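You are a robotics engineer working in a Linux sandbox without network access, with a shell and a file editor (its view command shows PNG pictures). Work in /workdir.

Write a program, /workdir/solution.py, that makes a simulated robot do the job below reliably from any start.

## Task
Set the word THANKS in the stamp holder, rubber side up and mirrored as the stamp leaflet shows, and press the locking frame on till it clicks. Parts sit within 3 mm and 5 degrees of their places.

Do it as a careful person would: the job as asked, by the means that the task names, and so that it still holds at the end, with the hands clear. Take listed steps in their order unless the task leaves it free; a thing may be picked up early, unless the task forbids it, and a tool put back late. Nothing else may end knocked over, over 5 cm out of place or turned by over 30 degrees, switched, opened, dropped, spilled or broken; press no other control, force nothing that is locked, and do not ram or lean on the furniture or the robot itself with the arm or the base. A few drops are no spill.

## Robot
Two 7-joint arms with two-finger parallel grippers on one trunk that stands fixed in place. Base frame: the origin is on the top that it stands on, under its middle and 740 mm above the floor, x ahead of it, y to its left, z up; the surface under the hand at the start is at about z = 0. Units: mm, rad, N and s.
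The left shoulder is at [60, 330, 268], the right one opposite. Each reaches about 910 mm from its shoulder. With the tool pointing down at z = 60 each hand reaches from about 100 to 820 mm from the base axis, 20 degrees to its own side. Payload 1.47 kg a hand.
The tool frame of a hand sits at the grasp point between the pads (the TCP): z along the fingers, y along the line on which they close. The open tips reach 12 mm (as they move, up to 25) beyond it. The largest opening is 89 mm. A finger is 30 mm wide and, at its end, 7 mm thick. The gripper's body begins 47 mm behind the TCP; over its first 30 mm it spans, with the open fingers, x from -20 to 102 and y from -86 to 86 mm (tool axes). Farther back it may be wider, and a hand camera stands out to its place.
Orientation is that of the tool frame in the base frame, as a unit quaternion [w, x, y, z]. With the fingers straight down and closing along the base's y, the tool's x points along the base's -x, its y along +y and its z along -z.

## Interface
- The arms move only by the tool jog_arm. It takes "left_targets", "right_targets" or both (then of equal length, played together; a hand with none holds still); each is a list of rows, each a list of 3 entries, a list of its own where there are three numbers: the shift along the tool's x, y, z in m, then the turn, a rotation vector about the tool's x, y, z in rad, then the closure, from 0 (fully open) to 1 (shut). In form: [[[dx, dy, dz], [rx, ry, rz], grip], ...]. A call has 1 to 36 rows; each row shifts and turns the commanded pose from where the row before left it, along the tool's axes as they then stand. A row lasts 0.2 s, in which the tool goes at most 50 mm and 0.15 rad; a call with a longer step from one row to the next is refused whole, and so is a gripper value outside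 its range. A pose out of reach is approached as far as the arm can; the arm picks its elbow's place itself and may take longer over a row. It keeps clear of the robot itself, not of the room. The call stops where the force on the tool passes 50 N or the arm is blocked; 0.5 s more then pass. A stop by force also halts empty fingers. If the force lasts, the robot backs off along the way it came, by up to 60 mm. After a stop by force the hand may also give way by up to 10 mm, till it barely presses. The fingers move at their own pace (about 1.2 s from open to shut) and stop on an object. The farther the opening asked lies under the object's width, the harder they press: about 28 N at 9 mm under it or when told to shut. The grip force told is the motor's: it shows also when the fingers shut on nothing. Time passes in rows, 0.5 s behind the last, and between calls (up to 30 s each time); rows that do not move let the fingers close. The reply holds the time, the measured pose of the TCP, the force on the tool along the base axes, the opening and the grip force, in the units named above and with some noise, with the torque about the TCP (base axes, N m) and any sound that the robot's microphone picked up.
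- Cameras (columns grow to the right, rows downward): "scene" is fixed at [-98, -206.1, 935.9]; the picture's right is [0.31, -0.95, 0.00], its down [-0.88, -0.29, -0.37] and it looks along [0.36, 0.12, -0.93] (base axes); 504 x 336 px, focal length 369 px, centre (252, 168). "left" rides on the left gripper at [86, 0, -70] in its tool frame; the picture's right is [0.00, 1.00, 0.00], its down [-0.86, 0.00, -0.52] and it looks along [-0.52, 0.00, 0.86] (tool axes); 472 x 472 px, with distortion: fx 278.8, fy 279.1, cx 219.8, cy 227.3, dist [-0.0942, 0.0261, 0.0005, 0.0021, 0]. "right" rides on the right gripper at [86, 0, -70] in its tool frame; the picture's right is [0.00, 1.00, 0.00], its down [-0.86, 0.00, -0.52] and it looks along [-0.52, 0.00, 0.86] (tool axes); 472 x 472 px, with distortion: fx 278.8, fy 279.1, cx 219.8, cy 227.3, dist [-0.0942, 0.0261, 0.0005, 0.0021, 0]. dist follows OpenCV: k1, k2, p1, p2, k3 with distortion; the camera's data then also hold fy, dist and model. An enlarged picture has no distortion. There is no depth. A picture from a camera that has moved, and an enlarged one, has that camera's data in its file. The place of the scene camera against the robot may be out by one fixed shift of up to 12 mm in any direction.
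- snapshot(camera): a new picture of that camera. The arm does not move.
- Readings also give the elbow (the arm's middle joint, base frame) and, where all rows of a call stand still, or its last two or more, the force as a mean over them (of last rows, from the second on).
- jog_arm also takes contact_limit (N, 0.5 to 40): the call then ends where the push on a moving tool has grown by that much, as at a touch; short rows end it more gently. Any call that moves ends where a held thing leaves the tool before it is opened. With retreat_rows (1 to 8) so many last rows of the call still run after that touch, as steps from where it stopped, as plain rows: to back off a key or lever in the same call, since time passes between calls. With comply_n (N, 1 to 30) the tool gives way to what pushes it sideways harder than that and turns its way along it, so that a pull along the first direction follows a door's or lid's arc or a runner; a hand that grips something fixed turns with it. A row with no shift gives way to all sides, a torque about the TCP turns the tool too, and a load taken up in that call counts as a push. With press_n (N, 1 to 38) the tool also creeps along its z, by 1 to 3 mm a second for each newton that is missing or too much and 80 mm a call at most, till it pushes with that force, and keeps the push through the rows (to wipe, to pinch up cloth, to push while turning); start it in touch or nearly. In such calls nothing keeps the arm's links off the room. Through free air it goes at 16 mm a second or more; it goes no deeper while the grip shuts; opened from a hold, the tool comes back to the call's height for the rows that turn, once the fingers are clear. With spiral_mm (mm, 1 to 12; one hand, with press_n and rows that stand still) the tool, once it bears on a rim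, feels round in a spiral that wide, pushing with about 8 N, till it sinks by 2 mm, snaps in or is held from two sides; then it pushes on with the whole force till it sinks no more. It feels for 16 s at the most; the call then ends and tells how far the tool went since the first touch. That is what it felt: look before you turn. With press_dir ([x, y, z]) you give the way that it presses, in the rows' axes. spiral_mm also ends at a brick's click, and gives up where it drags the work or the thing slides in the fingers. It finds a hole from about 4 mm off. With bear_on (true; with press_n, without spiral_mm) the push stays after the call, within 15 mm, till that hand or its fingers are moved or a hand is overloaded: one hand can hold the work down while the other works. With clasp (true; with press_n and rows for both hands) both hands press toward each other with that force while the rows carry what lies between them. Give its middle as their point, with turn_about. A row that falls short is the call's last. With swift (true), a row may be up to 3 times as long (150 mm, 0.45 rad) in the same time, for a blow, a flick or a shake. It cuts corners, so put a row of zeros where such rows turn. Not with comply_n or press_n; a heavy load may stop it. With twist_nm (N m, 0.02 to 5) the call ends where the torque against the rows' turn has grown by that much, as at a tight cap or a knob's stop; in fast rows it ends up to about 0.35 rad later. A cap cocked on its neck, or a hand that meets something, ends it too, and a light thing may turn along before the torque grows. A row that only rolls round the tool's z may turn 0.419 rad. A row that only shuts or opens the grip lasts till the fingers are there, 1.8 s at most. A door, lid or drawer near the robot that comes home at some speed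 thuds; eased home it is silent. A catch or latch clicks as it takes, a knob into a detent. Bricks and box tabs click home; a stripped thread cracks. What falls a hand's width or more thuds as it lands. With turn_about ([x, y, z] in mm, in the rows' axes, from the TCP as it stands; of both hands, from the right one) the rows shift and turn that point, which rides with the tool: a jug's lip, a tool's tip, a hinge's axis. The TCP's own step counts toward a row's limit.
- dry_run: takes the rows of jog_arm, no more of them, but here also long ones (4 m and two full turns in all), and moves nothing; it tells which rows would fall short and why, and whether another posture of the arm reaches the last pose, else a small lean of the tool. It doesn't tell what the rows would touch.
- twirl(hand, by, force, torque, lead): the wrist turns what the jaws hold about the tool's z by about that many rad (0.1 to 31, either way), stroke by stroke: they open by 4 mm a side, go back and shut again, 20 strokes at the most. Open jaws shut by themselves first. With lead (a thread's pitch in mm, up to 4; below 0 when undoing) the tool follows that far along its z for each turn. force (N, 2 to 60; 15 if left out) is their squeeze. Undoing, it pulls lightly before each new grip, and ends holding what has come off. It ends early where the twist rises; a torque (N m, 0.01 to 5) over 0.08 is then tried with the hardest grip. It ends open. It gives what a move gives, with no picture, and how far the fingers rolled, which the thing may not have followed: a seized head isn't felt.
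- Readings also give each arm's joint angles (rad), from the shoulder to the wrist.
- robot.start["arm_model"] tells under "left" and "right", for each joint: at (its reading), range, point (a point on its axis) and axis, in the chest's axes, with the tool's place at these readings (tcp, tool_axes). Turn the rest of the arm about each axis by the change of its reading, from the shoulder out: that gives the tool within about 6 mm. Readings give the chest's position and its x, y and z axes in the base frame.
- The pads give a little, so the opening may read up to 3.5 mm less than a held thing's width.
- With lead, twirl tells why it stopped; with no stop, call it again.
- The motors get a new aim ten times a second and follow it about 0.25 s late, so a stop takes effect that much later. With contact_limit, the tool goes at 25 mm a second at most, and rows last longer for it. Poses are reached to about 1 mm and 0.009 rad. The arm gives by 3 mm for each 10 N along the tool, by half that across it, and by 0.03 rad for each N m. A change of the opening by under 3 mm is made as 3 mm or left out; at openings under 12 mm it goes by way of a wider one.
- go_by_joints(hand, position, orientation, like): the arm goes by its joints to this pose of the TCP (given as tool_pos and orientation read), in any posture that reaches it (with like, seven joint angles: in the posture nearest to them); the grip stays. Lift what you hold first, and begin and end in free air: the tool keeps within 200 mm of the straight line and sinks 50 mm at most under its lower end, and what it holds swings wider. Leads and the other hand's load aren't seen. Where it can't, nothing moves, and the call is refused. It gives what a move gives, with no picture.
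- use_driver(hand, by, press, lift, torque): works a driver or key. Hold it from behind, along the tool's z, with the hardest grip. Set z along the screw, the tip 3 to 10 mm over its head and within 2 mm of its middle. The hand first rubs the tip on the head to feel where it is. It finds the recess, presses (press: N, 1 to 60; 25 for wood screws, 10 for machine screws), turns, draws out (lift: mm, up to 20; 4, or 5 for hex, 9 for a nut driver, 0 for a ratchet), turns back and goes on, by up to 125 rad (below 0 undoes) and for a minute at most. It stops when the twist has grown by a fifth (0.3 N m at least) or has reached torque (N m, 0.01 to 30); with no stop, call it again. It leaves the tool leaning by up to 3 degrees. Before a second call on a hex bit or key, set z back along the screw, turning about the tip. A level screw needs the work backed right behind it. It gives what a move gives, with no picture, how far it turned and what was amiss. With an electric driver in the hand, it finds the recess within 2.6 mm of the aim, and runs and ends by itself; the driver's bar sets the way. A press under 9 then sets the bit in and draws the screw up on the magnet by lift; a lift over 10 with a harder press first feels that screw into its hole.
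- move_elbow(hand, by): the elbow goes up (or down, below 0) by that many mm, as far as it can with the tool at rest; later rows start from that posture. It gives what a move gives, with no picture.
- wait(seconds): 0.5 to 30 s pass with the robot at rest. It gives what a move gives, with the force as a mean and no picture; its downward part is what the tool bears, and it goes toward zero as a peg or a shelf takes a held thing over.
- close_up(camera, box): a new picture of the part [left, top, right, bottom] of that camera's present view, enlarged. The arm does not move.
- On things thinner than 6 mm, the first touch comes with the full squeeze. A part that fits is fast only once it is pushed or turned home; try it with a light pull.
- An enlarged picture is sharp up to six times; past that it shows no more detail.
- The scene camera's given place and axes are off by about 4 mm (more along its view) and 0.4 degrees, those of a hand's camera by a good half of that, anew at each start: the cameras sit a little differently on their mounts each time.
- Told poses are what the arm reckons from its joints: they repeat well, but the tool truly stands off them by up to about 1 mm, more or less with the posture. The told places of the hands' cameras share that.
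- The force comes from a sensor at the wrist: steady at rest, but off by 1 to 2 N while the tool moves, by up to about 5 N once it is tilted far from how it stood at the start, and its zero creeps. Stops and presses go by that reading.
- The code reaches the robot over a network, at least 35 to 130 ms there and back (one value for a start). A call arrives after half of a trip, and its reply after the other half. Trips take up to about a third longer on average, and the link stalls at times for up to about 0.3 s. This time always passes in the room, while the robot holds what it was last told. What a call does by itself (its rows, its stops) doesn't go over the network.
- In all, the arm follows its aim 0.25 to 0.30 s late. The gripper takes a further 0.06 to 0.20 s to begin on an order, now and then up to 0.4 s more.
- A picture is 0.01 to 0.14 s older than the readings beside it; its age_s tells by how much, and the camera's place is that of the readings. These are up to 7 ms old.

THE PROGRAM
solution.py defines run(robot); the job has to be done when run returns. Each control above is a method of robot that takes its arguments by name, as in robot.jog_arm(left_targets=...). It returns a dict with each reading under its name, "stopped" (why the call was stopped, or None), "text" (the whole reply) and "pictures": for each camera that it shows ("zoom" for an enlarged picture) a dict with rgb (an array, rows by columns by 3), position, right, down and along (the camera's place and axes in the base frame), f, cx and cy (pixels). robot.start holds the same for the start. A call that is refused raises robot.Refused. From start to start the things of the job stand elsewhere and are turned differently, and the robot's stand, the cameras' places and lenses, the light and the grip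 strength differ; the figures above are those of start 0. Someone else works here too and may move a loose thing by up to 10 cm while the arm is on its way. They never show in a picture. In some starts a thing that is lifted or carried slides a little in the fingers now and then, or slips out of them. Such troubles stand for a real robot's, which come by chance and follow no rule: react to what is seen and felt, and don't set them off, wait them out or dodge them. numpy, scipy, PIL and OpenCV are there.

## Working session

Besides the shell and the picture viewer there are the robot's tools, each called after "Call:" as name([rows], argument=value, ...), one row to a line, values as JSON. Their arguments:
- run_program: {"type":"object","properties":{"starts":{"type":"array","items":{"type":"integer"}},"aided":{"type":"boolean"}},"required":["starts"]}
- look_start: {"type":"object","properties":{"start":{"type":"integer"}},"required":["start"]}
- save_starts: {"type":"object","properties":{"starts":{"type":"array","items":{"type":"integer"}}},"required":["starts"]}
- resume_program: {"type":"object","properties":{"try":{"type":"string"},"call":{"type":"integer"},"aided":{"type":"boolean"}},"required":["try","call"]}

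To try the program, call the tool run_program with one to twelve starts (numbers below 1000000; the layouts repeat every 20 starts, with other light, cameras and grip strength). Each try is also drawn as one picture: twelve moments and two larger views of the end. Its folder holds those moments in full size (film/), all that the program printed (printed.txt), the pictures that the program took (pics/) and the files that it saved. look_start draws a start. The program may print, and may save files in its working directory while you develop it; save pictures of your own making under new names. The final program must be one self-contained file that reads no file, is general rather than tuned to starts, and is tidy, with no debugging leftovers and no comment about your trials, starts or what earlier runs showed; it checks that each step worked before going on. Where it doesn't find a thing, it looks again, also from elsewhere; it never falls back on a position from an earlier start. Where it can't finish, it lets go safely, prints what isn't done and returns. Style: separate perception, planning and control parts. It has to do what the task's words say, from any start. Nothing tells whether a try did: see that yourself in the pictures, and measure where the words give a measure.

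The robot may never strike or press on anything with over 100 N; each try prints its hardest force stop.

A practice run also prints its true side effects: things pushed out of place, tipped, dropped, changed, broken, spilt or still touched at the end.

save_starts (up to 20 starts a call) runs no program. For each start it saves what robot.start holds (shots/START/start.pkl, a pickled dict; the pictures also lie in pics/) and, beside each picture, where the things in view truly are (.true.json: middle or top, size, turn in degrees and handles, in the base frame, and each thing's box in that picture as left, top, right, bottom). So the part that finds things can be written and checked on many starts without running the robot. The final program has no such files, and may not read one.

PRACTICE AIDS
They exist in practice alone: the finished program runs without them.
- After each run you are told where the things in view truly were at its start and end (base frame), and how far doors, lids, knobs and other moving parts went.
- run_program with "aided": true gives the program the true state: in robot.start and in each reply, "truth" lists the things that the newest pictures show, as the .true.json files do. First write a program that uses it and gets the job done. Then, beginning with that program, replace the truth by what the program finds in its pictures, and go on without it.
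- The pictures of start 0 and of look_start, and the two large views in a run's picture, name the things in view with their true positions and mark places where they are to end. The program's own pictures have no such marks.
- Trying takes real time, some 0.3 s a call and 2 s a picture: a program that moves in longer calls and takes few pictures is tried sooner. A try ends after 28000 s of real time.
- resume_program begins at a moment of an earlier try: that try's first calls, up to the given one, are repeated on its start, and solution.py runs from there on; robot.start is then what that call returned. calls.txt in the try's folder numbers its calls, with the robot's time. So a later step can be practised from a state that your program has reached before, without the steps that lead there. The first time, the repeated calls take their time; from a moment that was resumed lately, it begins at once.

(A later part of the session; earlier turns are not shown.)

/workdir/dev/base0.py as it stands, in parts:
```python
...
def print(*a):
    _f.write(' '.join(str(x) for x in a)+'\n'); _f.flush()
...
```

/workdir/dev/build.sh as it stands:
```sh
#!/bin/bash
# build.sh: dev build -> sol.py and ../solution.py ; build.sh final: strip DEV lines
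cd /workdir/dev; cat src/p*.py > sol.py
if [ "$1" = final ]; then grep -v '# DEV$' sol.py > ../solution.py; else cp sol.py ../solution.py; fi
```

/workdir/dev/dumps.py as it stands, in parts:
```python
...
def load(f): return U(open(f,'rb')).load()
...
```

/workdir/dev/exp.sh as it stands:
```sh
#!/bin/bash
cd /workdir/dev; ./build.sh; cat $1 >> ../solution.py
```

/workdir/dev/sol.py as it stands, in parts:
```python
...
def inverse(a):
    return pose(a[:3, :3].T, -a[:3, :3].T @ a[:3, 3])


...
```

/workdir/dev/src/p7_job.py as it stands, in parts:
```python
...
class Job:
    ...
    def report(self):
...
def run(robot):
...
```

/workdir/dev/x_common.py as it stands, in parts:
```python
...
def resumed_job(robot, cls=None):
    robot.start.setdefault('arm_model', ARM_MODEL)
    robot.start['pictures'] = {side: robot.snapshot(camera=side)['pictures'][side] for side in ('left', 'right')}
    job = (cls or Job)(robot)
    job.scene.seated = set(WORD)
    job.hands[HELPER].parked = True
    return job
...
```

```bash
cd /workdir; cat dev/src/p5_plan.py | sed -n 1,400p
```

```text
# ======================================================================================
# Planning
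# ======================================================================================

DOWN = np.diag([1.0, -1.0, -1.0])
WIDEST, FINGER_HALF_WIDTH, FINGER_LENGTH = 89.0, 15.0, 37.0
WORKER, HELPER = 'right', 'left'
PRESS_OPENING = 25.0
CARRY_HEIGHTS = (105.0, 125.0, 160.0, 210.0, 280.0, 360.0)
# By how much the fingers open wider than a part, and what that costs.
SPARE_OPENINGS = ((14, 0), (9, 8))
MEETING_PLACE = np.array([345.0, 0.0, 330.0])
STEEPEST_HOOK = 35 * DEG
# The cost of a place from which a peg has to be moved once more before it gets any further.
AWKWARD_PLACE = 60.0


def tool_axes(azimuth, tilt=0.0):
    """Fingers down, the camera's side toward an azimuth; a tilt lifts the camera."""
    return turn(Z * azimuth) @ DOWN @ turn(Y * tilt)


def lean_and_azimuth(axes):
    """A tool's orientation as a turn about the vertical followed by a lean away from it."""
    lean = unit(np.cross(-Z, axes[:, 2])) * angle_between(-Z, axes[:, 2])
    return lean, heading(turn(-lean) @ axes[:, 0])


def finger_reach(opening):
    return float(np.interp(opening, (38, 46, 67, WIDEST), (25, 23.2, 19.5, 12)))


def finger_boxes(opening):
    tip, half, wide = finger_reach(opening), opening / 2, FINGER_HALF_WIDTH
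    steps = ((7, 0, 8), (13, 8, FINGER_LENGTH), (24, FINGER_LENGTH, 62))
    return [Box((-wide, side * half, tip - near), (wide, side * (half + thick), tip - far))
            for side in (-1, 1) for thick, near, far in steps]


def finger_shade(tool, opening):
    """The room next to shut fingers, where their edges and those of a held part cannot be told apart."""
    half, wide = opening / 2, FINGER_HALF_WIDTH
    return [Box((-wide, side * (half - 2.3), -10), (wide, side * (half + 5), 24), tool) for side in (-1, 1)]


class ArmModel:
    """An arm's joints and the room that its hand takes."""

    # How far the joints stay from their ends: as a rule, and where nothing else helps.
    SPARE_ANGLE, LEAST_SPARE_ANGLE = 0.2, 0.06
    ELBOW_UP = np.array([0.0, -0.3, 0.0, 2.1, 0.0, 1.3, 0.0])

    def __init__(self, model, chest, mount):
        self.zero, self.range = np.array(model['at']), np.array(model['range'])
        self.points, self.axes = apply(chest, model['point']), np.array(model['axis']) @ chest[:3, :3].T
        self.tool = chest @ pose(np.transpose(model['tool_axes']), model['tcp'])
        self.shoulder = self.points[0]
        self.mount, self.spare_angle = mount, self.SPARE_ANGLE
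        self.body = [Box((-24, -64, -100), (27, 64, -45)), Box((-42, -52, -290), (42, 52, -100)),
                     Box((-66, -30, -125), (-36, 30, -83)), Box((20, -22, -105), (mount[0, 3], 22, -72)),
                     Box((-18, -18, -30), (18, 18, 5), mount)]

    def forward(self, joints):
        """The tool's pose, and a point on each joint's axis with that axis."""
        rotation, shift, points, axes = np.eye(3), np.zeros(3), [], []
        for angle, point, axis in zip(joints - self.zero, self.points, self.axes):
            points.append(rotation @ point + shift)
            axes.append(rotation @ axis)
            rotation = rotation @ turn(axis * angle)
            shift = points[-1] - rotation @ point
        return pose(rotation, shift) @ self.tool, np.array(points), np.array(axes)

    def solve(self, target, joints, elbow_lean=0.0):
        """Joint angles for a tool pose, reached from the given ones; or None."""
        joints = np.array(joints, float)
        for _ in range(25):
            tool, points, axes = self.forward(joints)
            miss = np.r_[(target[:3, 3] - tool[:3, 3]) / 300, turn_vector(target[:3, :3] @ tool[:3, :3].T),
                         0.15 * (elbow_lean - joints[2])]
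            slope = np.vstack([np.cross(axes, tool[:3, 3] - points).T / 300, axes.T, 0.15 * np.eye(7)[2]])
            step = np.linalg.solve(slope.T @ slope + 1e-3 * np.eye(7), slope.T @ miss)
            joints += step / max(1.0, np.abs(step).max() / 0.6)
            if np.abs(miss[:6]).max() < 0.01 and np.abs(step).max() < 0.05:
                return joints
        return None

    def strain(self, joints):
        """0 for an easy posture, rising toward a joint's end or a straight wrist, and infinite beyond."""
        if joints is None:
            return np.inf
        spare = min((joints - self.range[:, 0]).min(), (self.range[:, 1] - joints).min(), joints[5])
        if spare < self.spare_angle or joints[5] < self.SPARE_ANGLE:
            return np.inf
        return max(0.0, 0.6 - spare) + 10 * max(0.0, self.SPARE_ANGLE - spare)

    def posture(self, target):
        """Joint angles for a tool pose with the elbow up, or None."""
        seed = self.ELBOW_UP.copy()
        tool, _, axes = self.forward(seed)
        seed[0] += axes[0, 2] * wrap(heading(target[:3, 3] - self.shoulder) - heading(tool[:3, 3] - self.shoulder))
        tool, _, axes = self.forward(seed)
        seed[6] += axes[6, 2] * wrap(lean_and_azimuth(target[:3, :3])[1] - lean_and_azimuth(tool[:3, :3])[1])
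        joints = self.solve(target, seed)
        if joints is not None:
            joints[6] = wrap(joints[6])
        return joints

    def retreat(self, joints, goal):
        """Postures by which the hand goes about straight to a pose while the elbow comes up; the wrist doesn't roll.

        An upper arm that is twisted far round is first untwisted while it stands upright.
        """
        postures = [joints]
        if abs(joints[2]) > 1.4 and (upright := self.posture(self.forward(joints)[0])) is not None:
            upright[1], upright[3] = 0.0, upright[1] + upright[3]
            postures += [upright + joints[2] * np.array([-1, 0, 1, 0, 0, 0, 0]), upright]
        start, lean = self.forward(postures[-1])[0], postures[-1][2]
        for share in (0.25, 0.6, 1.0):
            if (posture := self.solve(blend(start, goal, share), postures[-1], (1 - share) * lean)) is not None:
                postures.append(posture)
        return [np.r_[posture[:6], np.clip(joints[6], -2.6, 2.6)] for posture in postures[1:]]

    @functools.lru_cache(maxsize=None)
    def skin(self, opening):
        """Points on the hand, and for each by how many grades it needs more room than a fingertip."""
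        fingers = np.vstack([box.skin(3 if box.pose[2, 3] > -15 else 7) for box in finger_boxes(opening)])
        body = np.vstack([box.skin(13) for box in self.body])
        return np.vstack([fingers, body]), np.repeat((0, 2), (len(fingers), len(body)))

    def limbs(self, joints):
        """Points around the elbow, the forearm and the wrist."""
        points = self.forward(joints)[1]
        middles = np.vstack([points[2], np.linspace(points[3], points[4], 7), points[6]])
        return (middles[:, None] + 60 * unit(np.array(list(itertools.product((-1, 0, 1), repeat=3))))).reshape(-1, 3)


class Relief:
    """The height of the obstacles over the table, swollen by each of several margins (its grades).

    The arms also keep away from the wall on the right and from the shelf over the table's far side.
    """

    SHELF_FRONT, SHELF_UNDERSIDE = 415, 555
    MARGINS = (1.5, 3, 5, 7.5, 10, 13)
    CORNER, SIZE = np.array([-100, -650]), np.array([800, 1300])

    def __init__(self, boxes, columns):
        heights = np.zeros(self.SIZE[::-1], np.float32)
        outlines = [(corners[:, 2].max(), corners[:, :2]) for corners in (box.corners() for box in boxes)]
        circle = np.array([turn(Z * angle)[:2, 0] for angle in np.arange(24) * np.pi / 12])
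        outlines += [(top, middle[:2] + radius * circle) for middle, radius, top in columns]
        for top, outline in sorted(outlines, key=lambda pair: pair[0]):
            cv2.fillConvexPoly(heights, cv2.convexHull(np.int32(np.round(16 * (outline - self.CORNER)))), top, shift=4)
        self.wall, self.layers, swollen = -590, [], 0
        for margin in self.MARGINS:
            size = 2 * (int(margin) - swollen) + 1
            heights = cv2.dilate(heights, cv2.getStructuringElement(cv2.MORPH_ELLIPSE, (size, size)))
            swollen = int(margin)
            self.layers.append(heights + margin)
        self.layers = np.array(self.layers)

    def clear(self, points, grades):
        in_shelf = (points[:, 0] > self.SHELF_FRONT) & (points[:, 2] > self.SHELF_UNDERSIDE)
        if in_shelf.any() or (points[:, 1] < self.wall).any():
            return False
        cells = np.clip(np.rint(points[:, :2] - self.CORNER).astype(int), 0, self.SIZE - 1)
        return bool((points[:, 2] >= self.layers[grades, cells[:, 1], cells[:, 0]]).all())

    def crowding(self, points, extra_grades):
        """0 where the points have ample room, more where they have little, and infinite where they have none."""
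        for grade, cost in enumerate((np.inf, 18.0, 10.0, 4.0)):
            if not self.clear(points, grade + extra_grades):
                return cost
        return 0.0


def cheapest_first(options, extra_cost):
    """Go through (cost, option) pairs by their cost plus an extra one, which is worked out only when needed."""
    heap = [(cost, index, False) for index, (cost, _) in enumerate(options)]
    heapq.heapify(heap)
    while heap:
        cost, index, complete = heapq.heappop(heap)
        if complete:
            yield options[index][1]
        elif np.isfinite(extra := extra_cost(options[index][1])):
            heapq.heappush(heap, (cost + extra, index, True))


@dataclass
class Grasp:
    """A way to take a part: the tool's pose in the part's frame, the width gripped and the opening before."""
    hand: str
    tool: np.ndarray
    width: float
    opening: float


def settled(peg):
    """Where a peg comes to rest when it is let go in this pose."""
    lean = angle_between(peg[:3, 2], Z)
    if lean > 30 * DEG:
        return peg
    return resting(turn(unit(np.cross(peg[:3, 2], Z)) * lean) @ peg[:3, :3], peg[:3, 3], lowest_of(peg))


def flat_frame(point, yaw, over):
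    """The frame lying on the mat under a point, face up or turned over."""
    at = level_pose(*point[:2], MAT_TOP, yaw)
    return shifted(at, -Z * FRAME_TAB) @ FRAME_OVER if over else at


def squared(part_in_tool):
    """A part's pose in the tool once the fingers have shut on it and pushed it square and to their middle."""
    axes = part_in_tool[:3, :3]
    across = axes[:, np.abs(axes[1]).argmax()]
    across = across * np.sign(across[1])
    pads = pose(at=(0, 0, 20))
    result = pads @ pose(turn(unit(np.cross(across, Y)) * angle_between(across, Y))) @ inverse(pads) @ part_in_tool
    return shifted(result, -Y * middle_of(result)[1])


# Ways for the fingers to close on a peg, as tool axes in its frame: on its broad sides, its narrow sides or its ends.
BROAD_SIDES, NARROW_SIDES, ENDS = (0, 1), (2, 3), (4, 5)
PEG_HOLDS = [tool_axes(spin * DEG) for spin in (180, 0, 90, 270)] + [turn(X * roll * DEG) @ DOWN for roll in (90, -90)]


@functools.lru_cache(maxsize=None)
def peg_grips(hold, pitch):
    """The places for fingers that come to a peg from one direction, as (cost, tool pose, width).

    The pitch is in degrees about the line on which they close. The cost grows as the pads cover less of the peg.
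    """
    axes = PEG_HOLDS[hold] @ turn(Y * pitch * DEG)
    flat = np.abs(axes[:, 1]) < 0.5

    def face(half, low, high):
        ticks = [np.arange(a + 0.5, b) if spans else [0]
                 for spans, a, b in zip(flat, (-half[0], -half[1], low), (*half, high))]
        return (np.array(list(itertools.product(*ticks))) - PEG_MIDDLE * flat) @ axes

    foot, body = face(PEG_FOOT, 0, PEG_SHOULDER), face(PEG_BODY, PEG_SHOULDER, PEG_BODY_TOP)
    letter = face(PEG_LETTER, PEG_PAD_TOP, PEG_HEIGHT)
    grips = []
    for across, depth in itertools.product(np.arange(-22.5, 23, 3), np.arange(-11, 11, 2)):
        def covered(points, margin=0.0):
            between = np.abs(points[:, 0] - across) < FINGER_HALF_WIDTH + margin
            return (between & (points[:, 2] < depth + margin)).sum()

        if hold in ENDS:
            width, area = PEG_HEIGHT, 0.7 * covered(letter)
        elif hold in NARROW_SIDES:
            width, area = 2 * PEG_BODY[0], covered(foot) + covered(body)
        elif covered(foot, 3.0):
            width, area = 2 * PEG_FOOT[1], 0.6 * covered(foot)
        else:
            width, area = 2 * PEG_BODY[1], covered(body)
        if area >= 50:
            at = PEG_MIDDLE + axes @ (across, 0, depth - finger_reach(width))
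            grips.append((3000 / min(area, 320) + 0.1 * abs(across), pose(axes, at), width))
    return grips


class Planner:
    """Chooses grasps, places to set a peg down, and ways through the air."""

    BEYOND_VIEW = [Box((-100, 470, 0), (700, 650, 130)), Box((450, -650, 0), (700, -450, 110))]

    def __init__(self, scene, models):
        self.scene, self.models = scene, models
        self.columns = [(np.zeros(2), 36, 1000)] + [(model.shoulder, 52, 330) for model in models.values()]
        self.ruled_out = collections.defaultdict(list)
        self.laid_at = []
        self.arm_costs = {}

    def relief(self, without=(), slimmed=0):
        columns = [(middle, radius - slimmed, top) for middle, radius, top in self.columns]
        return Relief(self.BEYOND_VIEW + self.scene.solids(without), columns)

    def rule_out(self, hand, tool, distance, degrees):
        """Offer no more poses that are this near to one that failed."""
        self.ruled_out[hand].append((tool, distance, degrees))

    def widen_choice(self):
        """Offer the poses that failed once more, and also ones near the joints' ends."""
        self.ruled_out.clear()
        self.arm_costs.clear()
        for model in self.models.values():
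            model.spare_angle = model.LEAST_SPARE_ANGLE

    def is_ruled_out(self, hand, tool):
        return any(is_near(tool, *failed) for failed in self.ruled_out[hand])

    def hand_cost(self, hand, tool, opening, relief):
        points, grades = self.models[hand].skin(round(opening))
        return relief.crowding(apply(tool, points), grades)

    def arm_cost(self, hand, tool, relief):
        """What it costs the arm to hold its tool in a pose; poses that are much alike share one answer."""
        key = (hand, *np.round(tool[:3, :3].ravel() * 12), *np.round(tool[:3, 3] / 25))
        if key not in self.arm_costs:
            model = self.models[hand]
            joints = model.posture(tool)
            strain = model.strain(joints)
            possible = np.isfinite(strain) and relief.clear(model.limbs(joints), -1)
            self.arm_costs[key] = 30 * strain if possible else np.inf
        return self.arm_costs[key]

    def pose_cost(self, hand, tool, opening, relief):
        cost = np.inf if self.is_ruled_out(hand, tool) else self.hand_cost(hand, tool, opening, relief)
        return cost if cost == np.inf else cost + self.arm_cost(hand, tool, relief)

    def best_grasps(self, options, part, relief, own_cost=lambda grasp: 0.0):
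        """Of (cost, grasp) pairs, go through those for which the hand has room, the best first."""
        def extra_cost(grasp):
            cost, tool = own_cost(grasp), part @ grasp.tool
            if cost == np.inf or self.hand_cost(grasp.hand, tool, grasp.width, relief) == np.inf:
                return np.inf  # the fingers would shut on a neighbour as well
            return cost + self.pose_cost(grasp.hand, tool, grasp.opening, relief)

        return (grasp for grasp in cheapest_first(options, extra_cost)
                if not self.is_ruled_out(grasp.hand, part @ grasp.tool))

    def peg_grasps(self, letter, due):
        """Purposes and grasps for a loose peg, from those that finish it to those that only get it further."""
        peg = self.scene.loose[letter]
        if due and stands(peg):
            yield 'insert', self.grasps_for_pocket(letter, peg)
        for hand in (WORKER, HELPER):
            yield 'stand', self.grasps_for_moving(hand, letter, peg, upright=True)
            yield 'lay', self.grasps_for_moving(hand, letter, peg, upright=False)

    def grasps_for_pocket(self, letter, peg):
        """Grasps with which a standing peg goes straight into its pocket, the best first.

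        The fingers close across the row, and the camera looks at the pocket from the row's empty side.
        """
        options = [(cost + 0.4 * abs(pitch) + tight, Grasp(WORKER, tool, width, width + spare))
                   for hold in self.pocket_holds(letter) for pitch in range(-15, 26, 5)
                   for cost, tool, width in peg_grips(hold, pitch) for spare, tight in SPARE_OPENINGS
                   if width == 2 * PEG_BODY[1] and cost < 30]

        def own_cost(grasp):
            seen = self.foot_seen(grasp.tool)
            return 25 * (1 - seen) if seen >= 0.55 and self.room_in_row(letter, grasp.tool) >= 2.2 else np.inf

        yield from self.best_grasps(options, peg, self.relief([letter]), own_cost)

    def foot_seen(self, tool):
        """How much of a held peg's foot the camera sees past the fingers; it is what the peg is aimed by."""
        side = np.sign(tool[0, 0]) * PEG_FOOT[0]
        edge = apply(inverse(tool), np.linspace((side, PEG_FOOT[1], 0), (side, PEG_FOOT[1], PEG_SHOULDER), 12))
        edge[:, 1] = np.abs(edge[:, 1])
        eye = self.models[WORKER].mount[:3, 3] * (1, 0, 1)
        return 1 - np.any([box.hides(edge, eye) for box in finger_boxes(2 * PEG_BODY[1])], axis=0).mean()

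    def room_in_row(self, letter, tool):
        """The least gap from the fingers to the holder and the seated pegs, with the held peg in its pocket."""
        at = self.seated_pose(letter, tool) @ tool
        points, grades = self.models[WORKER].skin(round(2 * PEG_BODY[1]))
        points = apply(at, points[grades == 0])
        others = [self.scene.holder @ seat(other) for other in self.scene.seated]
        boxes = HOLDER.solids(self.scene.holder) + [PEG.solids(other)[1] for other in others]
        return min(box.distance(points).min() for box in boxes)

    @staticmethod
    def pocket_holds(letter):
        return BROAD_SIDES if letter in SAME_UPSIDE_DOWN else BROAD_SIDES[:1]

    def seated_pose(self, letter, tool):
        """A peg's pose in its pocket; one that reads the same upside down goes in the way that suits the grasp."""
        at = self.scene.holder @ seat(letter)
        return at @ HALF_TURN if letter in SAME_UPSIDE_DOWN and tool[0, 0] > 0 else at

    def grasps_for_moving(self, hand, letter, peg, upright):
        """Grasps with which a peg can be moved to a free place, to stand or else to lie there, the best first."""
        relief, spots, options = self.relief([letter]), self.free_spots(letter), []
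        points, grades = self.models[hand].skin(30)
        for hold, pitch in itertools.product(range(len(PEG_HOLDS)), range(-180, 180, 5)):
            axes = PEG_HOLDS[hold] @ turn(Y * pitch * DEG)
            rest = self.rest_for(axes, upright)
            turned = [peg[:3, :3] @ axes, rest @ axes]
            leans = [angle_between(option[:, 2], -Z) for option in turned]
            if max(abs(option[2, 1]) for option in turned) > 0.55 or max(leans) > 76 * DEG:
                continue
            sags = [(points @ option[2] - np.take(Relief.MARGINS, grades + 1)).min() for option in turned]
            ends = (shifted(peg, -Z * lowest_of(peg)), resting(rest, np.zeros(3), 0.0))
            effort = 12 * np.square(leans).sum() + 30 * abs(turned[0][2, 1])
            for cost, tool, width in peg_grips(hold, pitch):
                if min(at[2] @ tool[:, 3] + sag for at, sag in zip(ends, sags)) > 0:
                    options += [(cost + effort + tight, Grasp(hand, tool, width, width + spare))
                                for spare, tight in SPARE_OPENINGS]
        misses = collections.Counter()
        for grasp in self.best_grasps(options, peg, relief):
            kind = tuple(np.round(grasp.tool[:3, :3].ravel(), 2))
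            if misses[kind] < 2 and next(self.places(letter, grasp, upright, relief, spots), None) is not None:
                yield grasp
            else:
                misses[kind] += 1
```

```bash
cd /workdir; sed -n 400,682p dev/src/p5_plan.py
```

```text
                misses[kind] += 1

    @staticmethod
    def rest_for(axes, upright):
        """How a peg that is held with these tool axes is let go, with the tool leaning least and no finger under it.

        An upright peg may be let go on an edge of its foot, from where it settles by itself.
        """
        if upright:
            lean = lean_and_azimuth(axes)[0]
            return turn(-unit(lean) * np.clip(np.linalg.norm(lean) - 30 * DEG, 0, 18 * DEG))
        rests = [lying @ turn(Z * roll) for lying in (ON_SIDE, ON_SHOULDER) for roll in (0, np.pi)]
        return min(rests, key=lambda rest: rest[2] @ axes[:, 2] + 3 * abs(rest[2] @ axes[:, 1]))

    def free_spots(self, letter):
        """Flat places with nothing near and well apart from each other, as (cost, point)."""
        grid = np.stack(np.meshgrid(np.arange(130, 460, 12), np.arange(-372, 375, 12), [0.0]), -1).reshape(-1, 3)
        levels = [self.scene.levels_under(grid + 24 * (turn(Z * a) @ X)) for a in np.arange(8) * np.pi / 4]
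        grid[:, 2] = np.max(levels, axis=0)
        others = self.scene.solids([letter, BOARD]) + BOARD.solids(self.scene.board)[1:]
        free = np.min([box.distance(grid + 14 * Z) for box in others]
                      + [np.linalg.norm(grid[:, :2] - middle[:2], axis=1) - radius - 64
                         for middle, radius, _ in self.columns], axis=0)
        costs = 0.4 * np.maximum(0, 60 - free) + 0.04 * np.linalg.norm(grid[:, :2] - (270, -40), axis=1)
        for other, at in self.scene.loose.items():
            if other != letter and not stands(at):
                costs += 0.2 * np.maximum(0, 150 - np.linalg.norm(grid - middle_of(at), axis=1))
        costs[(np.ptp(levels, axis=0) > 0.5) | (grid[:, 2] > MAT_TOP + 1) | (free < 34)] = np.inf
        spots = []
        while np.isfinite(costs.min()):
            spots.append((costs.min(), grid[costs.argmin()]))
            costs[np.linalg.norm(grid - spots[-1][1], axis=1) < 50] = np.inf
        return spots

    def places(self, letter, grasp, upright, relief=None, spots=None):
        """Poses in which a held peg can be let go and is then easy to take again, the best first."""
        relief, spots = relief or self.relief([letter]), spots or self.free_spots(letter)
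        rest = resting(self.rest_for(grasp.tool[:3, :3], upright), np.zeros(3), 0.0)
        options = [(cost, level_pose(*point, yaw) @ rest) for cost, point in spots
                   for yaw in np.arange(0, 360, 20) * DEG if grasp.hand == WORKER or point[1] > 0]
        if upright:
            retakes = [inverse(rest) @ settled(rest) @ pose(PEG_HOLDS[hold], PEG_HOLDS[hold] @ (4.5, 0, -48))
                       for hold in self.pocket_holds(letter)]
        else:
            options = [(cost, at) for cost, at in options
                       if not any(is_near(at, other, 40, 30) for other in self.laid_at)]
            retakes = []
            for pitch in (-55, 60):
                axes = min((PEG_HOLDS[hold] @ turn(Y * pitch * DEG) for hold in BROAD_SIDES + NARROW_SIDES),
                           key=lambda option: rest[2, :3] @ option[:, 2])
                retakes.append(pose(axes, 26 * Z + 6 * rest[2, :3] - 25 * axes[:, 2]))

        def extra_cost(at):
            cost = self.pose_cost(grasp.hand, at @ grasp.tool, grasp.width + 10, relief)
            if cost == np.inf:
                return cost
            return cost + min(AWKWARD_PLACE, *(self.pose_cost(WORKER, at @ tool, 34, relief) for tool in retakes))

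        return (at for at in cheapest_first(options, extra_cost) if not self.is_ruled_out(grasp.hand, at @ grasp.tool))

    def frame_grasps(self, frame, due):
        """Purposes and grasps for the frame, from those that finish it to those that only get it further."""
        if lies_flat(frame) and frame[2, 2] < 0:
            yield 'flip', self.grasps_for_frame(HELPER, frame)
            yield 'flip', self.grasps_for_frame(WORKER, frame)
        else:
            yield 'insert' if due and lies_flat(frame) else 'lay', self.grasps_for_frame(WORKER, frame)
        yield 'drag', self.hooks_for_frame(frame)

    def grasps_for_frame(self, hand, frame):
        """Grasps across the frame's long sides, at best with the camera toward the end meant for the last letter."""
        top, width = inverse(frame) @ face_up(frame), 2 * FRAME_HALF[1]
        spin = 0 if frame[:3, 0] @ self.scene.holder[:3, 0] < 0 else np.pi
        height = FRAME_TAB + finger_reach(width)
        options = [(0.4 * abs(along) + tight + 20 * turned + 6 * short,
                    Grasp(hand, top @ pose(tool_axes(spin + turned), (along, 0, height + short)), width, width + spare))
                   for along in range(-48, 49, 12) for spare, tight in SPARE_OPENINGS
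                   for turned in (0, np.pi) for short in (0.3, 2.2)]
        if abs(frame[2, 1]) < np.sin(20 * DEG):
            yield from self.best_grasps(options, frame, self.relief([FRAME]))

    def hooks_for_frame(self, frame):
        """Places for shut fingertips in the frame's window, from where they can drag it away from what it touches."""
        top, relief = face_up(frame), self.relief([FRAME])
        roll = np.arctan2(top[2, 1], top[2, 2])
        axes = top[:3, :3] @ turn(X * (np.clip(roll, -STEEPEST_HOOK, STEEPEST_HOOK) - roll))
        for depth, along, spin in itertools.product((6.5, 4, 2.5), (0, 12, -12), (0, np.pi)):
            tips = apply(top, (along, 0, FRAME_HEIGHT - depth))
            tool = pose(axes @ tool_axes(spin), tips + axes[:, 2] * finger_reach(0))
            if not self.is_ruled_out(WORKER, tool) and np.isfinite(self.pose_cost(WORKER, shifted(tool, Z), 0, relief)):
                yield Grasp(WORKER, inverse(frame) @ tool, 0, 0)

    def drag(self, frame, tool):
        """Poses for a tool hooked into the frame that draw it flat, a short way toward the side with more room."""
        middle, yaw = apply(frame, FRAME_MIDDLE), heading(frame[:3, 0])
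        flat = flat_frame(middle, yaw, frame[2, 2] < 0)
        ends = [shifted(flat, turn(Z * yaw) @ (0, side * 30, 0)) for side in (-1, 1)]
        rails = BOARD.solids(self.scene.board)[1:]

        def room(end):
            points = apply(end, FRAME_SKIN)
            return min(box.distance(points).min() for box in self.scene.solids([FRAME, BOARD]) + rails)

        end = max(ends, key=room)
        aside = unit((end[:3, 3] - middle) * (1, 1, 0))
        downhill = frame[:3, 1] * np.sign(frame[:3, 1] @ aside)
        tips = apply(face_up(end), ((inverse(frame) @ tool)[0, 3], 0, FRAME_HEIGHT - (6.5 if end[2, 2] > 0 else 4)))
        slid = shifted(tool, 12 * unit(aside + downhill))
        upright = pose(tool_axes(lean_and_azimuth(tool[:3, :3])[1]), tips + Z * finger_reach(0))
        return line(tool, slid, 4) + line(slid, upright, 4)

    def frame_places(self, former, over):
        """Places on the mat where the frame can lie free, face up or turned over.

        The best ones are near its former pose and leave room for the fingers around the pegs that are lying.
        """
        scene = self.scene
        relief, skin = self.relief([FRAME]), Box((-92, -45, MAT_TOP + 8), (92, 45, MAT_TOP + 8.1)).skin(6)
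        yaw = heading(scene.holder[:3, 0]) + np.pi * (former[:3, 0] @ scene.holder[:3, 0] < 0)
        spots = [apply(scene.board, (x, y, 0)) for x in range(-105, 106, 15) for y in range(-90, 91, 10)]
        lying = np.reshape([middle_of(peg) for peg in scene.loose.values() if not stands(peg)], (-1, 3))

        def cost(spot):
            taken = Box((-FRAME_HALF[0], -FRAME_HALF[1], 0), (*FRAME_HALF, 50), level_pose(*spot[:2], 0, yaw))
            return np.linalg.norm(spot - former[:3, 3]) + 10 * np.maximum(0, 60 - taken.distance(lying)).sum()

        for spot in sorted(spots, key=cost):
            if relief.clear(apply(level_pose(*spot[:2], 0, yaw), skin), 0):
                yield flat_frame(spot, yaw, over)
                yield flat_frame(spot, yaw + np.pi, over)

    def meeting(self, giver, frame_in_tool):
        """The poses of two hands that face each other in the air, the second about to take the frame from the first."""
        across = -np.sign(self.models[giver].shoulder[1]) * Y
        giving = pose(np.stack([Z, np.cross(across, Z), across], 1), MEETING_PLACE - 25 * across)
        middle = apply(frame_in_tool, FRAME_MIDDLE)
        aside = 48 * (1 if middle[0] > 0 else -1)
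        ahead = middle[2] + finger_reach(2 * FRAME_HALF[1]) - 6
        return giving, giving @ pose(turn(X * np.pi), (aside, middle[1], ahead))

    def router(self, hand, opening, load):
        return Router(self.models[hand], self.relief(slimmed=12), opening, load)

    def neighbours(self, letter):
        """The loose parts that may keep the fingers from a peg, the nearest first."""
        scene, gaps = self.scene, {}
        middle = middle_of(scene.loose[letter])
        for other, at in scene.loose.items():
            if other != letter and (distance := np.linalg.norm(middle_of(at) - middle)) < 170:
                gaps[other] = distance
        if scene.frame is not None and next(self.frame_places(scene.frame, False), None) is not None:
            if (distance := min(box.distance(middle) for box in FRAME.solids(scene.frame))) < 45:
                gaps[FRAME] = distance + 15
        return sorted(gaps, key=gaps.get)


@dataclass(eq=False)
class Stop:
    """A pose on an arm's way, with the posture there; the arm gets to it by its joints or else in a straight line."""
    pose: np.ndarray
    joints: np.ndarray
    by_joints: bool = False


class Router:
    """Finds ways through the air for a hand with what it holds, but none with a leg like a declined one."""

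    # Places in free air by which an arm may go, with y counted toward its own side.
    HUBS = ((260, -40, 200), (250, 140, 220), (250, 260, 330), (270, 420, 230), (170, 560, 300))
    TABLE_MIDDLE = np.array([270.0, 0.0, 0.0])
    OVER_ALL_PARTS, NEAR_OTHER_ARM = 210.0, 280.0

    def __init__(self, model, relief, opening, load):
        self.model, self.relief = model, relief
        self.points, self.loaded = np.vstack([model.skin(round(opening))[0], load]), len(load) > 0
        self.declined = []

    def hand_has_room(self, tool):
        return self.relief.clear(apply(tool, self.points), -1)

    def has_room(self, joints):
        return self.hand_has_room(self.model.forward(joints)[0]) and self.relief.clear(self.model.limbs(joints), 0)

    def is_new(self, stops):
        return all(np.abs(np.subtract((start.joints, end.joints), leg)).max() > 0.2
                   for start, end in zip(stops, stops[1:]) for leg in self.declined)

    def can_slide(self, start, end):
        return all(map(self.hand_has_room, line(start, end, 12)))

    def can_swing(self, start, end):
        count = 2 + int(np.abs(end.joints - start.joints).max() / 0.04)
        return self.is_new([start, end]) and all(map(self.has_room, np.linspace(start.joints, end.joints, count)))

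    def swing_cost(self, start, end):
        """A hand that holds something had better roll while it points down."""
        turns = np.abs(end.joints - start.joints)
        lean = sum(angle_between(stop.pose[:3, 2], -Z) for stop in (start, end))
        return 0.5 + turns.max() + self.loaded * lean * turns[6]

    def ramps(self, at, posture_at, leaving):
        """Ways from a pose straight up, and perhaps on toward the table's middle, to where the arm has room to swing.

        Each comes with its cost. A hand may leave a place where it has too little room, but not arrive there; as a
        last resort it leaves on a slant.
        """
        other_shoulder = self.model.shoulder * (1, -1, 1)
        for height in sorted({max(at[2, 3], height) for height in CARRY_HEIGHTS}):
            top = Stop(lifted_to(at, height), posture_at(lifted_to(at, height)))
            if top.joints is None or not (leaving or np.isfinite(self.model.strain(top.joints))):
                continue
            cramped = not self.has_room(top.joints)
            inward = (self.TABLE_MIDDLE - top.pose[:3, 3]) * (1, 1, 0)
            ramps = [] if cramped else [(0.5, [top])]
            for share in (0.5, 1.0) if leaving or not cramped else ():
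                end = shifted(top.pose, share * inward)
                end = Stop(end, self.model.solve(end, top.joints, top.joints[2]))
                if np.isinf(self.model.strain(end.joints)) or not self.has_room(end.joints):
                    continue
                if (height >= self.OVER_ALL_PARTS) if cramped else self.can_slide(top.pose, end.pose):
                    ramps.append((1.0, [top, end]))
                if leaving and self.can_slide(at, end.pose):
                    ramps.append((4.0, [end]))
            for cost, ramp in ramps:
                near = np.linalg.norm((ramp[-1].pose[:3, 3] - other_shoulder)[:2]) < self.NEAR_OTHER_ARM
                yield cost + 0.005 * (height + gap(top.pose, ramp[-1].pose)[0]) + 3 * near, ramp

    def hubs(self, rolls):
        outward = np.sign(self.model.shoulder[1])
        postures = [self.model.posture(pose(tool_axes(-outward), (x, outward * y, z))) for x, y, z in self.HUBS]
        rolled = [np.r_[joints[:6], roll] for joints in postures if joints is not None for roll in rolls]
        return [Stop(self.model.forward(joints)[0], joints, True) for joints in rolled if self.has_room(joints)]

    def route(self, tool, joints, goal):
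        """The shortest way from where the arm is to a pose over a goal, as a list of stops; or None."""
        model, here = self.model, Stop(tool, joints)
        # An elbow that is near the wall already has to be able to leave from there.
        self.relief.wall = min(self.relief.wall, model.limbs(joints)[:, 1].min() - 10)
        starts = [(cost, [here, *ramp])
                  for cost, ramp in self.ramps(tool, lambda at: model.solve(at, joints, joints[2]), True)]
        ends = [(cost, [Stop(ramp[-1].pose, ramp[-1].joints, True), *ramp[-2::-1]])
                for cost, ramp in self.ramps(goal, model.posture, False)]
        if not ends:
            return None
        onward = [(0.0, [hub]) for hub in self.hubs((joints[6], ends[0][1][0].joints[6]))]
        onward += [(cost, stops) for cost, stops in ends if self.is_new(stops)]
        order, reached = itertools.count(), set()
        heap = sorted((cost, next(order), [], stops) for cost, stops in starts if self.is_new(stops))
        while heap:
            cost, _, before, stops = heapq.heappop(heap)
            if stops[-1] in reached or before and not self.can_swing(before[-1], stops[0]):
                continue
            if any(stops is end for _, end in ends):
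                return before + stops
            reached.add(stops[-1])
            for extra, following in onward:
                total = cost + self.swing_cost(stops[-1], following[0]) + extra
                heapq.heappush(heap, (total, next(order), before + stops, following))
        return None

    def legs(self, route, count):
        """For each leg of a route, poses that the tool passes; no more than so many in all."""
        turns = [np.abs(end.joints - start.joints).max() * end.by_joints for start, end in zip(route, route[1:])]
        step = max(0.2, sum(turns) / (count - len(turns)))
        legs = []
        for start, end, angle in zip(route, route[1:], turns):
            between = np.linspace(start.joints, end.joints, 2 + int(angle / step))[1:-1]
            legs.append([self.model.forward(joints)[0] for joints in between] + [end.pose])
        return legs


ROW_SHIFT, ROW_TURN = 36.0, 0.125


def line(start, end, step=ROW_SHIFT):
    """Poses from a start to an end, in steps that fit a row each."""
    distance, angle = gap(start, end)
    count = int(np.ceil(max(distance / step, angle / ROW_TURN) - 1e-6))
    return [blend(start, end, (index + 1) / count) for index in range(count)]


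def lifted_to(at, height):
    return shifted(at, Z * max(0.0, height - at[2, 3]))
```

```bash
cd /workdir; ls; ls tries 2>/dev/null | tail -15; d=$(ls -d */056*111* | head -1); echo $d; grep -n "go_by" $d/calls.txt | tail -40 | cut -c1-200 | head -30; grep -n -i "hover frame\|MISHAP\|^held" $d/log.txt | tail -20 | cut -c1-220; cat dev/x_res2.py
```

```text
dev
pics
runs
shots
solution.py
start0
runs/056_start111
671:671 680.4 s go_by_joints
680:680 693.2 s go_by_joints
681:681 694.7 s go_by_joints
690:690 706.6 s go_by_joints
702:702 723.8 s go_by_joints
711:711 738.2 s go_by_joints
719:719 751.3 s go_by_joints
727:727 764.2 s go_by_joints
728:728 766.4 s go_by_joints
736:736 777.9 s go_by_joints
748:748 793.3 s go_by_joints
757:757 806.5 s go_by_joints
765:765 818.6 s go_by_joints
773:773 830.4 s go_by_joints
782:782 842.8 s go_by_joints
793:793 859.1 s go_by_joints
802:802 873.4 s go_by_joints
811:811 885.6 s go_by_joints
820:820 897.8 s go_by_joints
821:821 899.1 s go_by_joints
829:829 912.1 s go_by_joints
841:841 929.9 s go_by_joints
849:849 944.0 s go_by_joints
857:857 958.0 s go_by_joints
865:865 972.1 s go_by_joints
866:866 974.4 s go_by_joints
874:874 984.5 s go_by_joints
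885:885 1001.2 s go_by_joints
894:894 1016.1 s go_by_joints
903:903 1031.3 s go_by_joints
348:held [-0.12  1.41  0.79] [ 0.3  -0.11  0.49] 0.93 172
353:held [-0.08  0.13  0.15] [-0.1   0.08 -0.18] 0.94 152
360:held [ 0.23 -0.06 -0.35] [ 0.05 -0.19 -0.06] 0.89 167
388:held [-0.55 -1.11  0.86] [ 0.2   0.27 -0.62] 0.88 100
394:held [ 0.25 -0.02 -0.13] [-0.26  0.07 -0.28] 0.99 96
410:held [-0.73  1.4   0.42] [ 0.07 -0.75 -0.11] 0.99 76
417:held [ 0.16 -0.05  0.  ] [0.09 0.93 0.02] 0.86 79
433:held [0.2  1.18 0.44] [-0.34 -0.11  0.03] 0.97 158
438:held [ 0.52 -0.04  2.01] [ 0.18 -0.25 -0.17] 0.98 179
444:held [-0.4  -0.08  0.69] [0.06 0.3  0.03] 0.98 179
475:hover frame insert right [-0.  -0.  33.5] 60.00
484:held [0.88 0.52 0.54] [ 1.79 -0.11 -0.18] 0.71 577
488:MISHAP Mishap('the right arm was stopped on its way: stopped in row 1 (right hand): the held thing left the tool; the commanded pose is now the measured one')
557:MISHAP Mishap('the board, the leaflet or the holder was not found')
619:MISHAP Mishap('the board, the leaflet or the holder was not found')
679:MISHAP Mishap('the board, the leaflet or the holder was not found')
745:MISHAP Mishap('the board, the leaflet or the holder was not found')
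803:MISHAP Mishap('the board, the leaflet or the holder was not found')
869:MISHAP Mishap('the board, the leaflet or the holder was not found')
935:MISHAP Mishap('the board, the leaflet or the holder was not found')

ARM_MODEL = {'left': {'at': [0.67632, -0.33266, -0.26861, 2.14588, -0.08901, 1.31755, -2.69863], 'range': [[-3.05433, 3.05433], [-2.02458, 2.05949], [-3.05433, 3.05433], [-0.05236, 3.15905], [-3.05433, 3.05433], [-1.65806, 3.10669], [-3.05433, 3.05433]], 'point': [[60.0, 330.0, 0.0], [60.0, 330.0, 0.0], [-14.6, 389.9, 277.0], [31.4, 370.8, 293.5], [351.3, 226.2, 282.6], [351.3, 226.2, 282.6], [419.9, 193.5, 185.7]], 'axis': [[0.0, 0.0, -1.0], [0.6259, 0.7799, 0.0], [0.2547, -0.2044, -0.9452], [0.4079, 0.9089, -0.0867], [-0.8743, 0.4162, 0.2499], [0.4297, 0.903, -0.0006], [-0.0004, 0.0008, 1.0]], 'slides': [False, False, False, False, False, False, False], 'tcp': [420.0, 193.4, 35.9], 'tool_axes': [[-1.0, 0.0011, -0.0004], [0.0011, 1.0, -0.0008], [0.0004, -0.0008, -1.0]]}, 'right': {'at': [1.04859, -0.48642, -0.39968, 2.16334, -0.18326, 1.43309, -2.42304], 'range': [[-3.05433, 3.05433], [-2.02458, 2.05949], [-3.05433, 3.05433], [-0.05236, 3.15905], [-3.05433, 3.05433], [-1.65806, 3.10669], [-3.05433, 3.05433]], 'point': [[60.0, -330.0, 0.0], [60.0, -330.0, 0.0], [-8.3, -448.7, 259.1], [30.7, -421.8, 281.7], [303.7, -202.9, 310.4], [303.7, -202.9, 310.4], [361.0, -152.8, 213.4]], 'axis': [[0.0, 0.0, 1.0], [-0.8667, 0.4988, 0.0], [-0.2332, -0.4051, 0.8841], [-0.6268, 0.7577, 0.1819], [0.747, 0.6507, -0.1366], [-0.6567, 0.7541, 0.0013], [-0.0003, 0.0015, -1.0]], 'slides': [False, False, False, False, False, False, False], 'tcp': [361.0, -152.6, 63.6], 'tool_axes': [[-1.0, 0.002, 0.0003], [0.002, 1.0, 0.0015], [-0.0003, 0.0015, -1.0]]}}
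def resumed_job(robot, cls=None):
    robot.start.setdefault('arm_model', ARM_MODEL)
    robot.start['pictures'] = {side: robot.snapshot(camera=side)['pictures'][side] for side in ('left', 'right')}
    job = (cls or Job)(robot)
    job.scene.seated = set(WORD)
    job.hands[HELPER].parked = True
    return job
def true_frame(job):
    for t in job.link.readings.get('truth', []):
        if 'frame' in t['name']: return t
def drop_frame(job, offset, along=0.0, speed=30.0):
    hand, scene = job.worker, job.scene
    arm = hand.arm
    arm.travel(lifted_to(arm.tool, 105))
    goal = hand.tool_for(scene.holder @ FRAME_SEAT @ pose(at=(along, offset, 0)) @ (np.eye(4) if hand.part_in_tool[0, 0] < 0 else HALF_TURN))
    goal[2, 3] = 105
    way = unit((scene.holder[:3, 3] - arm.tool[:3, 3]) * (1, 1, 0))
    arm.travel(shifted(goal, -way * speed * 2))
    rows = arm.rows([shifted(goal, way * speed * k) for k in (-1, 0, 1)])
    for row in rows[1:]: row[2] = 0.3
    arm.closure = 0.3
    arm.jog(rows)
    hand.holding = None
def run(robot):
    job = resumed_job(robot); job.scene.seated = set('THAN'); job.back_off = lambda: None
    job.worker.arm.set_opening(WIDEST)
    for stage in (job.work, job.empty_hands, job.withdraw):
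        stage()
    job.report()
```

```bash
cd /workdir; d=runs/056_start111; sed -n 475,500p $d/log.txt | cut -c1-250; sed -n 605,640p $d/calls.txt | cut -c1-120; ls $d | grep held | tail -3; cat dev/sol.py | head -20; cat dev/dumps.py
```

```text
hover frame insert right [-0.  -0.  33.5] 60.00
  snap 69
frame [295.99  49.73  22.7 ] [-0.03 -0.    1.  ] 1.00 509 -0.80
  jog r 1 {} [296.3  49.7  85.5] q [ 1.04  0.14 -0.01  2.33 -0.04  0.66 -0.55] F [0.6, 0.1, -0.2] op 60.10 None 
  jog r 9 {'contact_limit': 5} [294.7  49.5  43. ] q [ 1.03  0.24 -0.01  2.35 -0.04  0.53 -0.54] F [0.8, 0.5, -0.6] op 60.10 None 
  jog r 1 {} [295.2  49.9  43.2] q [ 1.03  0.24 -0.01  2.35 -0.05  0.53 -0.54] F [0.8, -0.2, 0.0] op 46.00 None 
  jog r 3 {} [295.5  49.5  98.2] q [ 1.02  0.11  0.    2.33 -0.04  0.68 -0.55] F [0.5, 0.3, -0.4] op 46.00 None 
  snap 70
  snap 71
held [0.88 0.52 0.54] [ 1.79 -0.11 -0.18] 0.71 577
  jog r 1 {} [295.3  48.8 104.5] q [ 1.02  0.09  0.    2.32 -0.04  0.7  -0.55] F [1.0, 0.3, -0.6] op 46.00 None 
  swing r [208.   49.4 105.1] q [ 1.11 -0.02  0.1   2.46 -0.04  0.69 -0.33] [-0.1  0.   0.1  0.   0.  -0.   0. ] None 
  jog r 1 {} [208.2  49.6 101.9] q [ 1.11 -0.01  0.1   2.46 -0.04  0.68 -0.33] F [0.8, 0.6, -0.5] op 19.10 stopped in row 1 (right hand): the held thing left the tool; the commanded pose is now the measured one 
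MISHAP Mishap('the right arm was stopped on its way: stopped in row 1 (right hand): the held thing left the tool; the commanded pose is now the measured one')
  jog r 1 {} [208.3  50.3 105.4] q [ 1.11 -0.02  0.1   2.45 -0.04  0.69 -0.33] F [0.9, 0.1, -0.3] op 0.00 None 
  jog r 1 {} [208.2  50.3 105.1] q [ 1.11 -0.02  0.1   2.45 -0.04  0.69 -0.33] F [1.0, 0.2, -0.2] op 88.80 None 
  swing r [252.3 -52.7 389.1] q [ 0.84 -0.45 -0.01  2.01  0.18  1.59 -2.35] [ 0.01 -0.   -0.    0.    0.   -0.    0.  ] None 
bar 22.00 0.45 [212.2   48.39  32.  ]
  snap 72
holder False [210.    47.39   9.75] [ -0.01  -0.01 -89.9 ] 0.44 212
  snap 73
holder True [209.92  50.48   9.37] [ -0.01   0.05 -90.04] 0.33 816
  snap 74
holder False [210.2   47.56   8.38] [ -0.     0.01 -89.9 ] 0.43 244
  snap 75
holder True [209.36  50.61   9.5 ] [  0.11   0.11 -89.21] 0.32 816
605 620.1 s jog_arm
606 621.3 s jog_arm
607 622.3 s wait
608 622.4 s close_up
609 622.5 s close_up
610 624.4 s jog_arm
611 624.4 s dry_run
612 624.9 s dry_run
613 625.9 s jog_arm
614 627.0 s go_by_joints
615 627.0 s dry_run
616 628.1 s wait
617 628.1 s close_up
618 628.2 s close_up
619 628.2 s close_up
620 628.3 s close_up
621 628.4 s close_up
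622 628.5 s close_up
623 628.6 s close_up
624 630.5 s jog_arm
625 630.5 s dry_run
626 630.6 s dry_run
627 630.9 s dry_run
628 632.0 s go_by_joints
629 632.1 s dry_run
630 632.8 s jog_arm
631 633.9 s wait
632 633.9 s close_up
633 634.8 s jog_arm
634 637.1 s jog_arm
635 639.0 s jog_arm
636 640.2 s jog_arm
637 641.3 s wait
638 641.3 s close_up
639 641.4 s close_up
640 642.8 s dry_run
held047.pkl
held048.pkl
held049.pkl
"""Set THANKS in the stamp holder, mirrored as the leaflet shows, and click the locking frame on.

Parts of the program: geometry, the kit, perception, planning, control, the job.
Lengths are in mm, angles in rad, poses are 4 x 4 matrices in the base frame.
"""
import collections
import functools
import heapq
import itertools
import math
import re
from dataclasses import dataclass

import cv2
import numpy as np
from scipy.optimize import least_squares
from scipy.spatial.transform import Rotation

# ======================================================================================
# Geometry
import sys; sys.path.insert(0,'/workdir/dev')
import pickle, glob, cv2, numpy as np
import sol; from sol import *
class U(pickle.Unpickler):
    def find_class(self, m, n):
        return getattr(sol, n) if hasattr(sol, n) and m.startswith(('<', '__main__')) else super().find_class(m, n)
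def load(f): return U(open(f,'rb')).load()
def scene_of(d):
    s=Scene(); s.__dict__.update(d); return s
def bgr(v): return np.clip(v.rgb,0,255).astype('u1')[:,:,::-1].copy()
def draw(v, shape, at, im=None, col=(255,255,0)):
    im = bgr(v) if im is None else im
    w = apply(at, shape.edges_seen(apply(inverse(at), v.eye))[0])
    for q in v.project(w): cv2.circle(im, (int(q[0]*16), int(q[1]*16)), 14, col, -1, cv2.LINE_AA, 4)
    return im
```

```bash
cd /workdir/dev; sed -n 640,650p ../runs/056_start111/calls.txt; cat > mk_res.py <<'E'
# mk_res.py DUMP(held) > x_tmp.py : experiment that resumes with the scene and calibration of a dump
import sys
from dumps import *
views, name, tool, exp, sc, fit = load(sys.argv[1])
v = views[0]
fix = inverse(v['told']) @ v['pose']
print(open('x_common.py').read())
def lit(a): return 'None' if a is None else 'np.array(%r)' % np.round(a, 6).tolist()
print('def run(robot):')
print('    job = resumed_job(robot); job.back_off = lambda: None; scene = job.scene')
print('    job.worker.camera.mount_fix =', lit(fix))
for k in ('board', 'leaflet', 'holder', 'frame'): print('    scene.%s = %s' % (k, lit(sc[k])))
print('    scene.seated = set(%r)' % ''.join(sc['seated']))
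print('    job.word_checked = True')
print('    for stage in (job.work, job.empty_hands, job.withdraw): stage()')
print('    job.report()')
E
python mk_res.py ../runs/056_start111/held049.pkl > x_tmp.py; tail -12 x_tmp.py | cut -c1-200; ./exp.sh x_tmp.py
```

```text
640 642.8 s dry_run
641 642.8 s dry_run
642 643.2 s dry_run
643 644.0 s jog_arm
644 645.0 s go_by_joints
645 645.0 s dry_run
646 645.6 s jog_arm
647 646.7 s wait
648 647.5 s jog_arm
649 648.5 s wait
650 650.5 s jog_arm

def run(robot):
    job = resumed_job(robot); job.back_off = lambda: None; scene = job.scene
    job.worker.camera.mount_fix = np.array([[0.999999, -0.000393, -0.001117, 1.081453], [0.000391, 0.999998, -0.002153, 1.840974], [0.001118, 0.002153, 0.999997, 0.566109], [0.0, 0.0, 0.0, 1.0]])
    scene.board = np.array([[0.002293, 0.999997, 1e-06, 228.121994], [-0.999997, 0.002293, 2e-06, 50.949222], [2e-06, -1e-06, 1.0, -0.000308], [0.0, 0.0, 0.0, 1.0]])
    scene.leaflet = np.array([[0.037191, 0.999308, 0.0, 382.826175], [-0.999308, 0.037191, 0.0, 31.534989], [0.0, 0.0, 1.0, -0.000429], [0.0, 0.0, 0.0, 1.0]])
    scene.holder = np.array([[0.001417, 0.999999, 8e-06, 210.191068], [-0.999998, 0.001417, 0.001244, 50.073339], [0.001244, -1e-05, 0.999999, 9.461173], [0.0, 0.0, 0.0, 1.0]])
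    scene.frame = None
    scene.seated = set('ATHNKS')
    job.word_checked = True
    for stage in (job.work, job.empty_hands, job.withdraw): stage()
    job.report()
```

Call:
resume_program(try="056_start111", call=647, aided=true)

```text
start 111: the program ran to its end; ended at 803 s after 160 calls; force stops 0; side effects: none; picture: runs/057_start111/film.png
truly, at the start (base frame, mm): pink letter peg middle [206.0, 192.0, 28.0], turned 14.0 degrees; yellow letter peg middle [288.0, -112.0, 28.0], turned -58.0 degrees; green letter peg middle [73.0, 144.0, 11.0], turned -37.0 degrees; blue letter peg middle [263.0, 174.0, 28.0], turned 105.0 degrees; orange letter peg middle [60.0, 102.0, 11.0], turned 117.0 degrees; locking frame middle [295.0, 50.0, 18.0], turned -88.0 degrees; stamp leaflet middle [475.0, 34.0, 133.0], turned -87.0 degrees; stamp holder middle [209.0, 50.0, 21.0], turned -90.0 degrees; stamp project board middle [227.0, 50.0, 14.0], turned -90.0 degrees; purple scrapbook album middle [517.0, 625.0, 48.0], turned -95.0 degrees; grey scrapbook album middle [517.0, 625.0, 16.0], turned -87.0 degrees
truly, at the end (base frame, mm): pink letter peg middle [209.0, -7.0, 38.0], turned -90.0 degrees; yellow letter peg middle [209.0, 16.0, 38.0], turned -90.0 degrees; green letter peg middle [209.0, 39.0, 38.0], turned -90.0 degrees; blue letter peg middle [209.0, 62.0, 38.0], turned 90.0 degrees; orange letter peg middle [209.0, 85.0, 38.0], turned -90.0 degrees; purple letter peg middle [209.0, 108.0, 38.0], turned 90.0 degrees; locking frame middle [205.0, 51.0, 47.0], turned -91.0 degrees; red twine spool middle [577.0, -480.0, 40.0], turned 90.0 degrees
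Looking again: no grasp was found for the frame
Looking again: no grasp was found for the frame
Looking again: no grasp was found for the frame
Looking again: no grasp was found for the frame
Looking again: no grasp was found for the frame
Looking again: no grasp was found for the frame
Looking again: no grasp was found for the frame
Looking again: no grasp was found for the frame
Not done: the frame has not clicked on.
```

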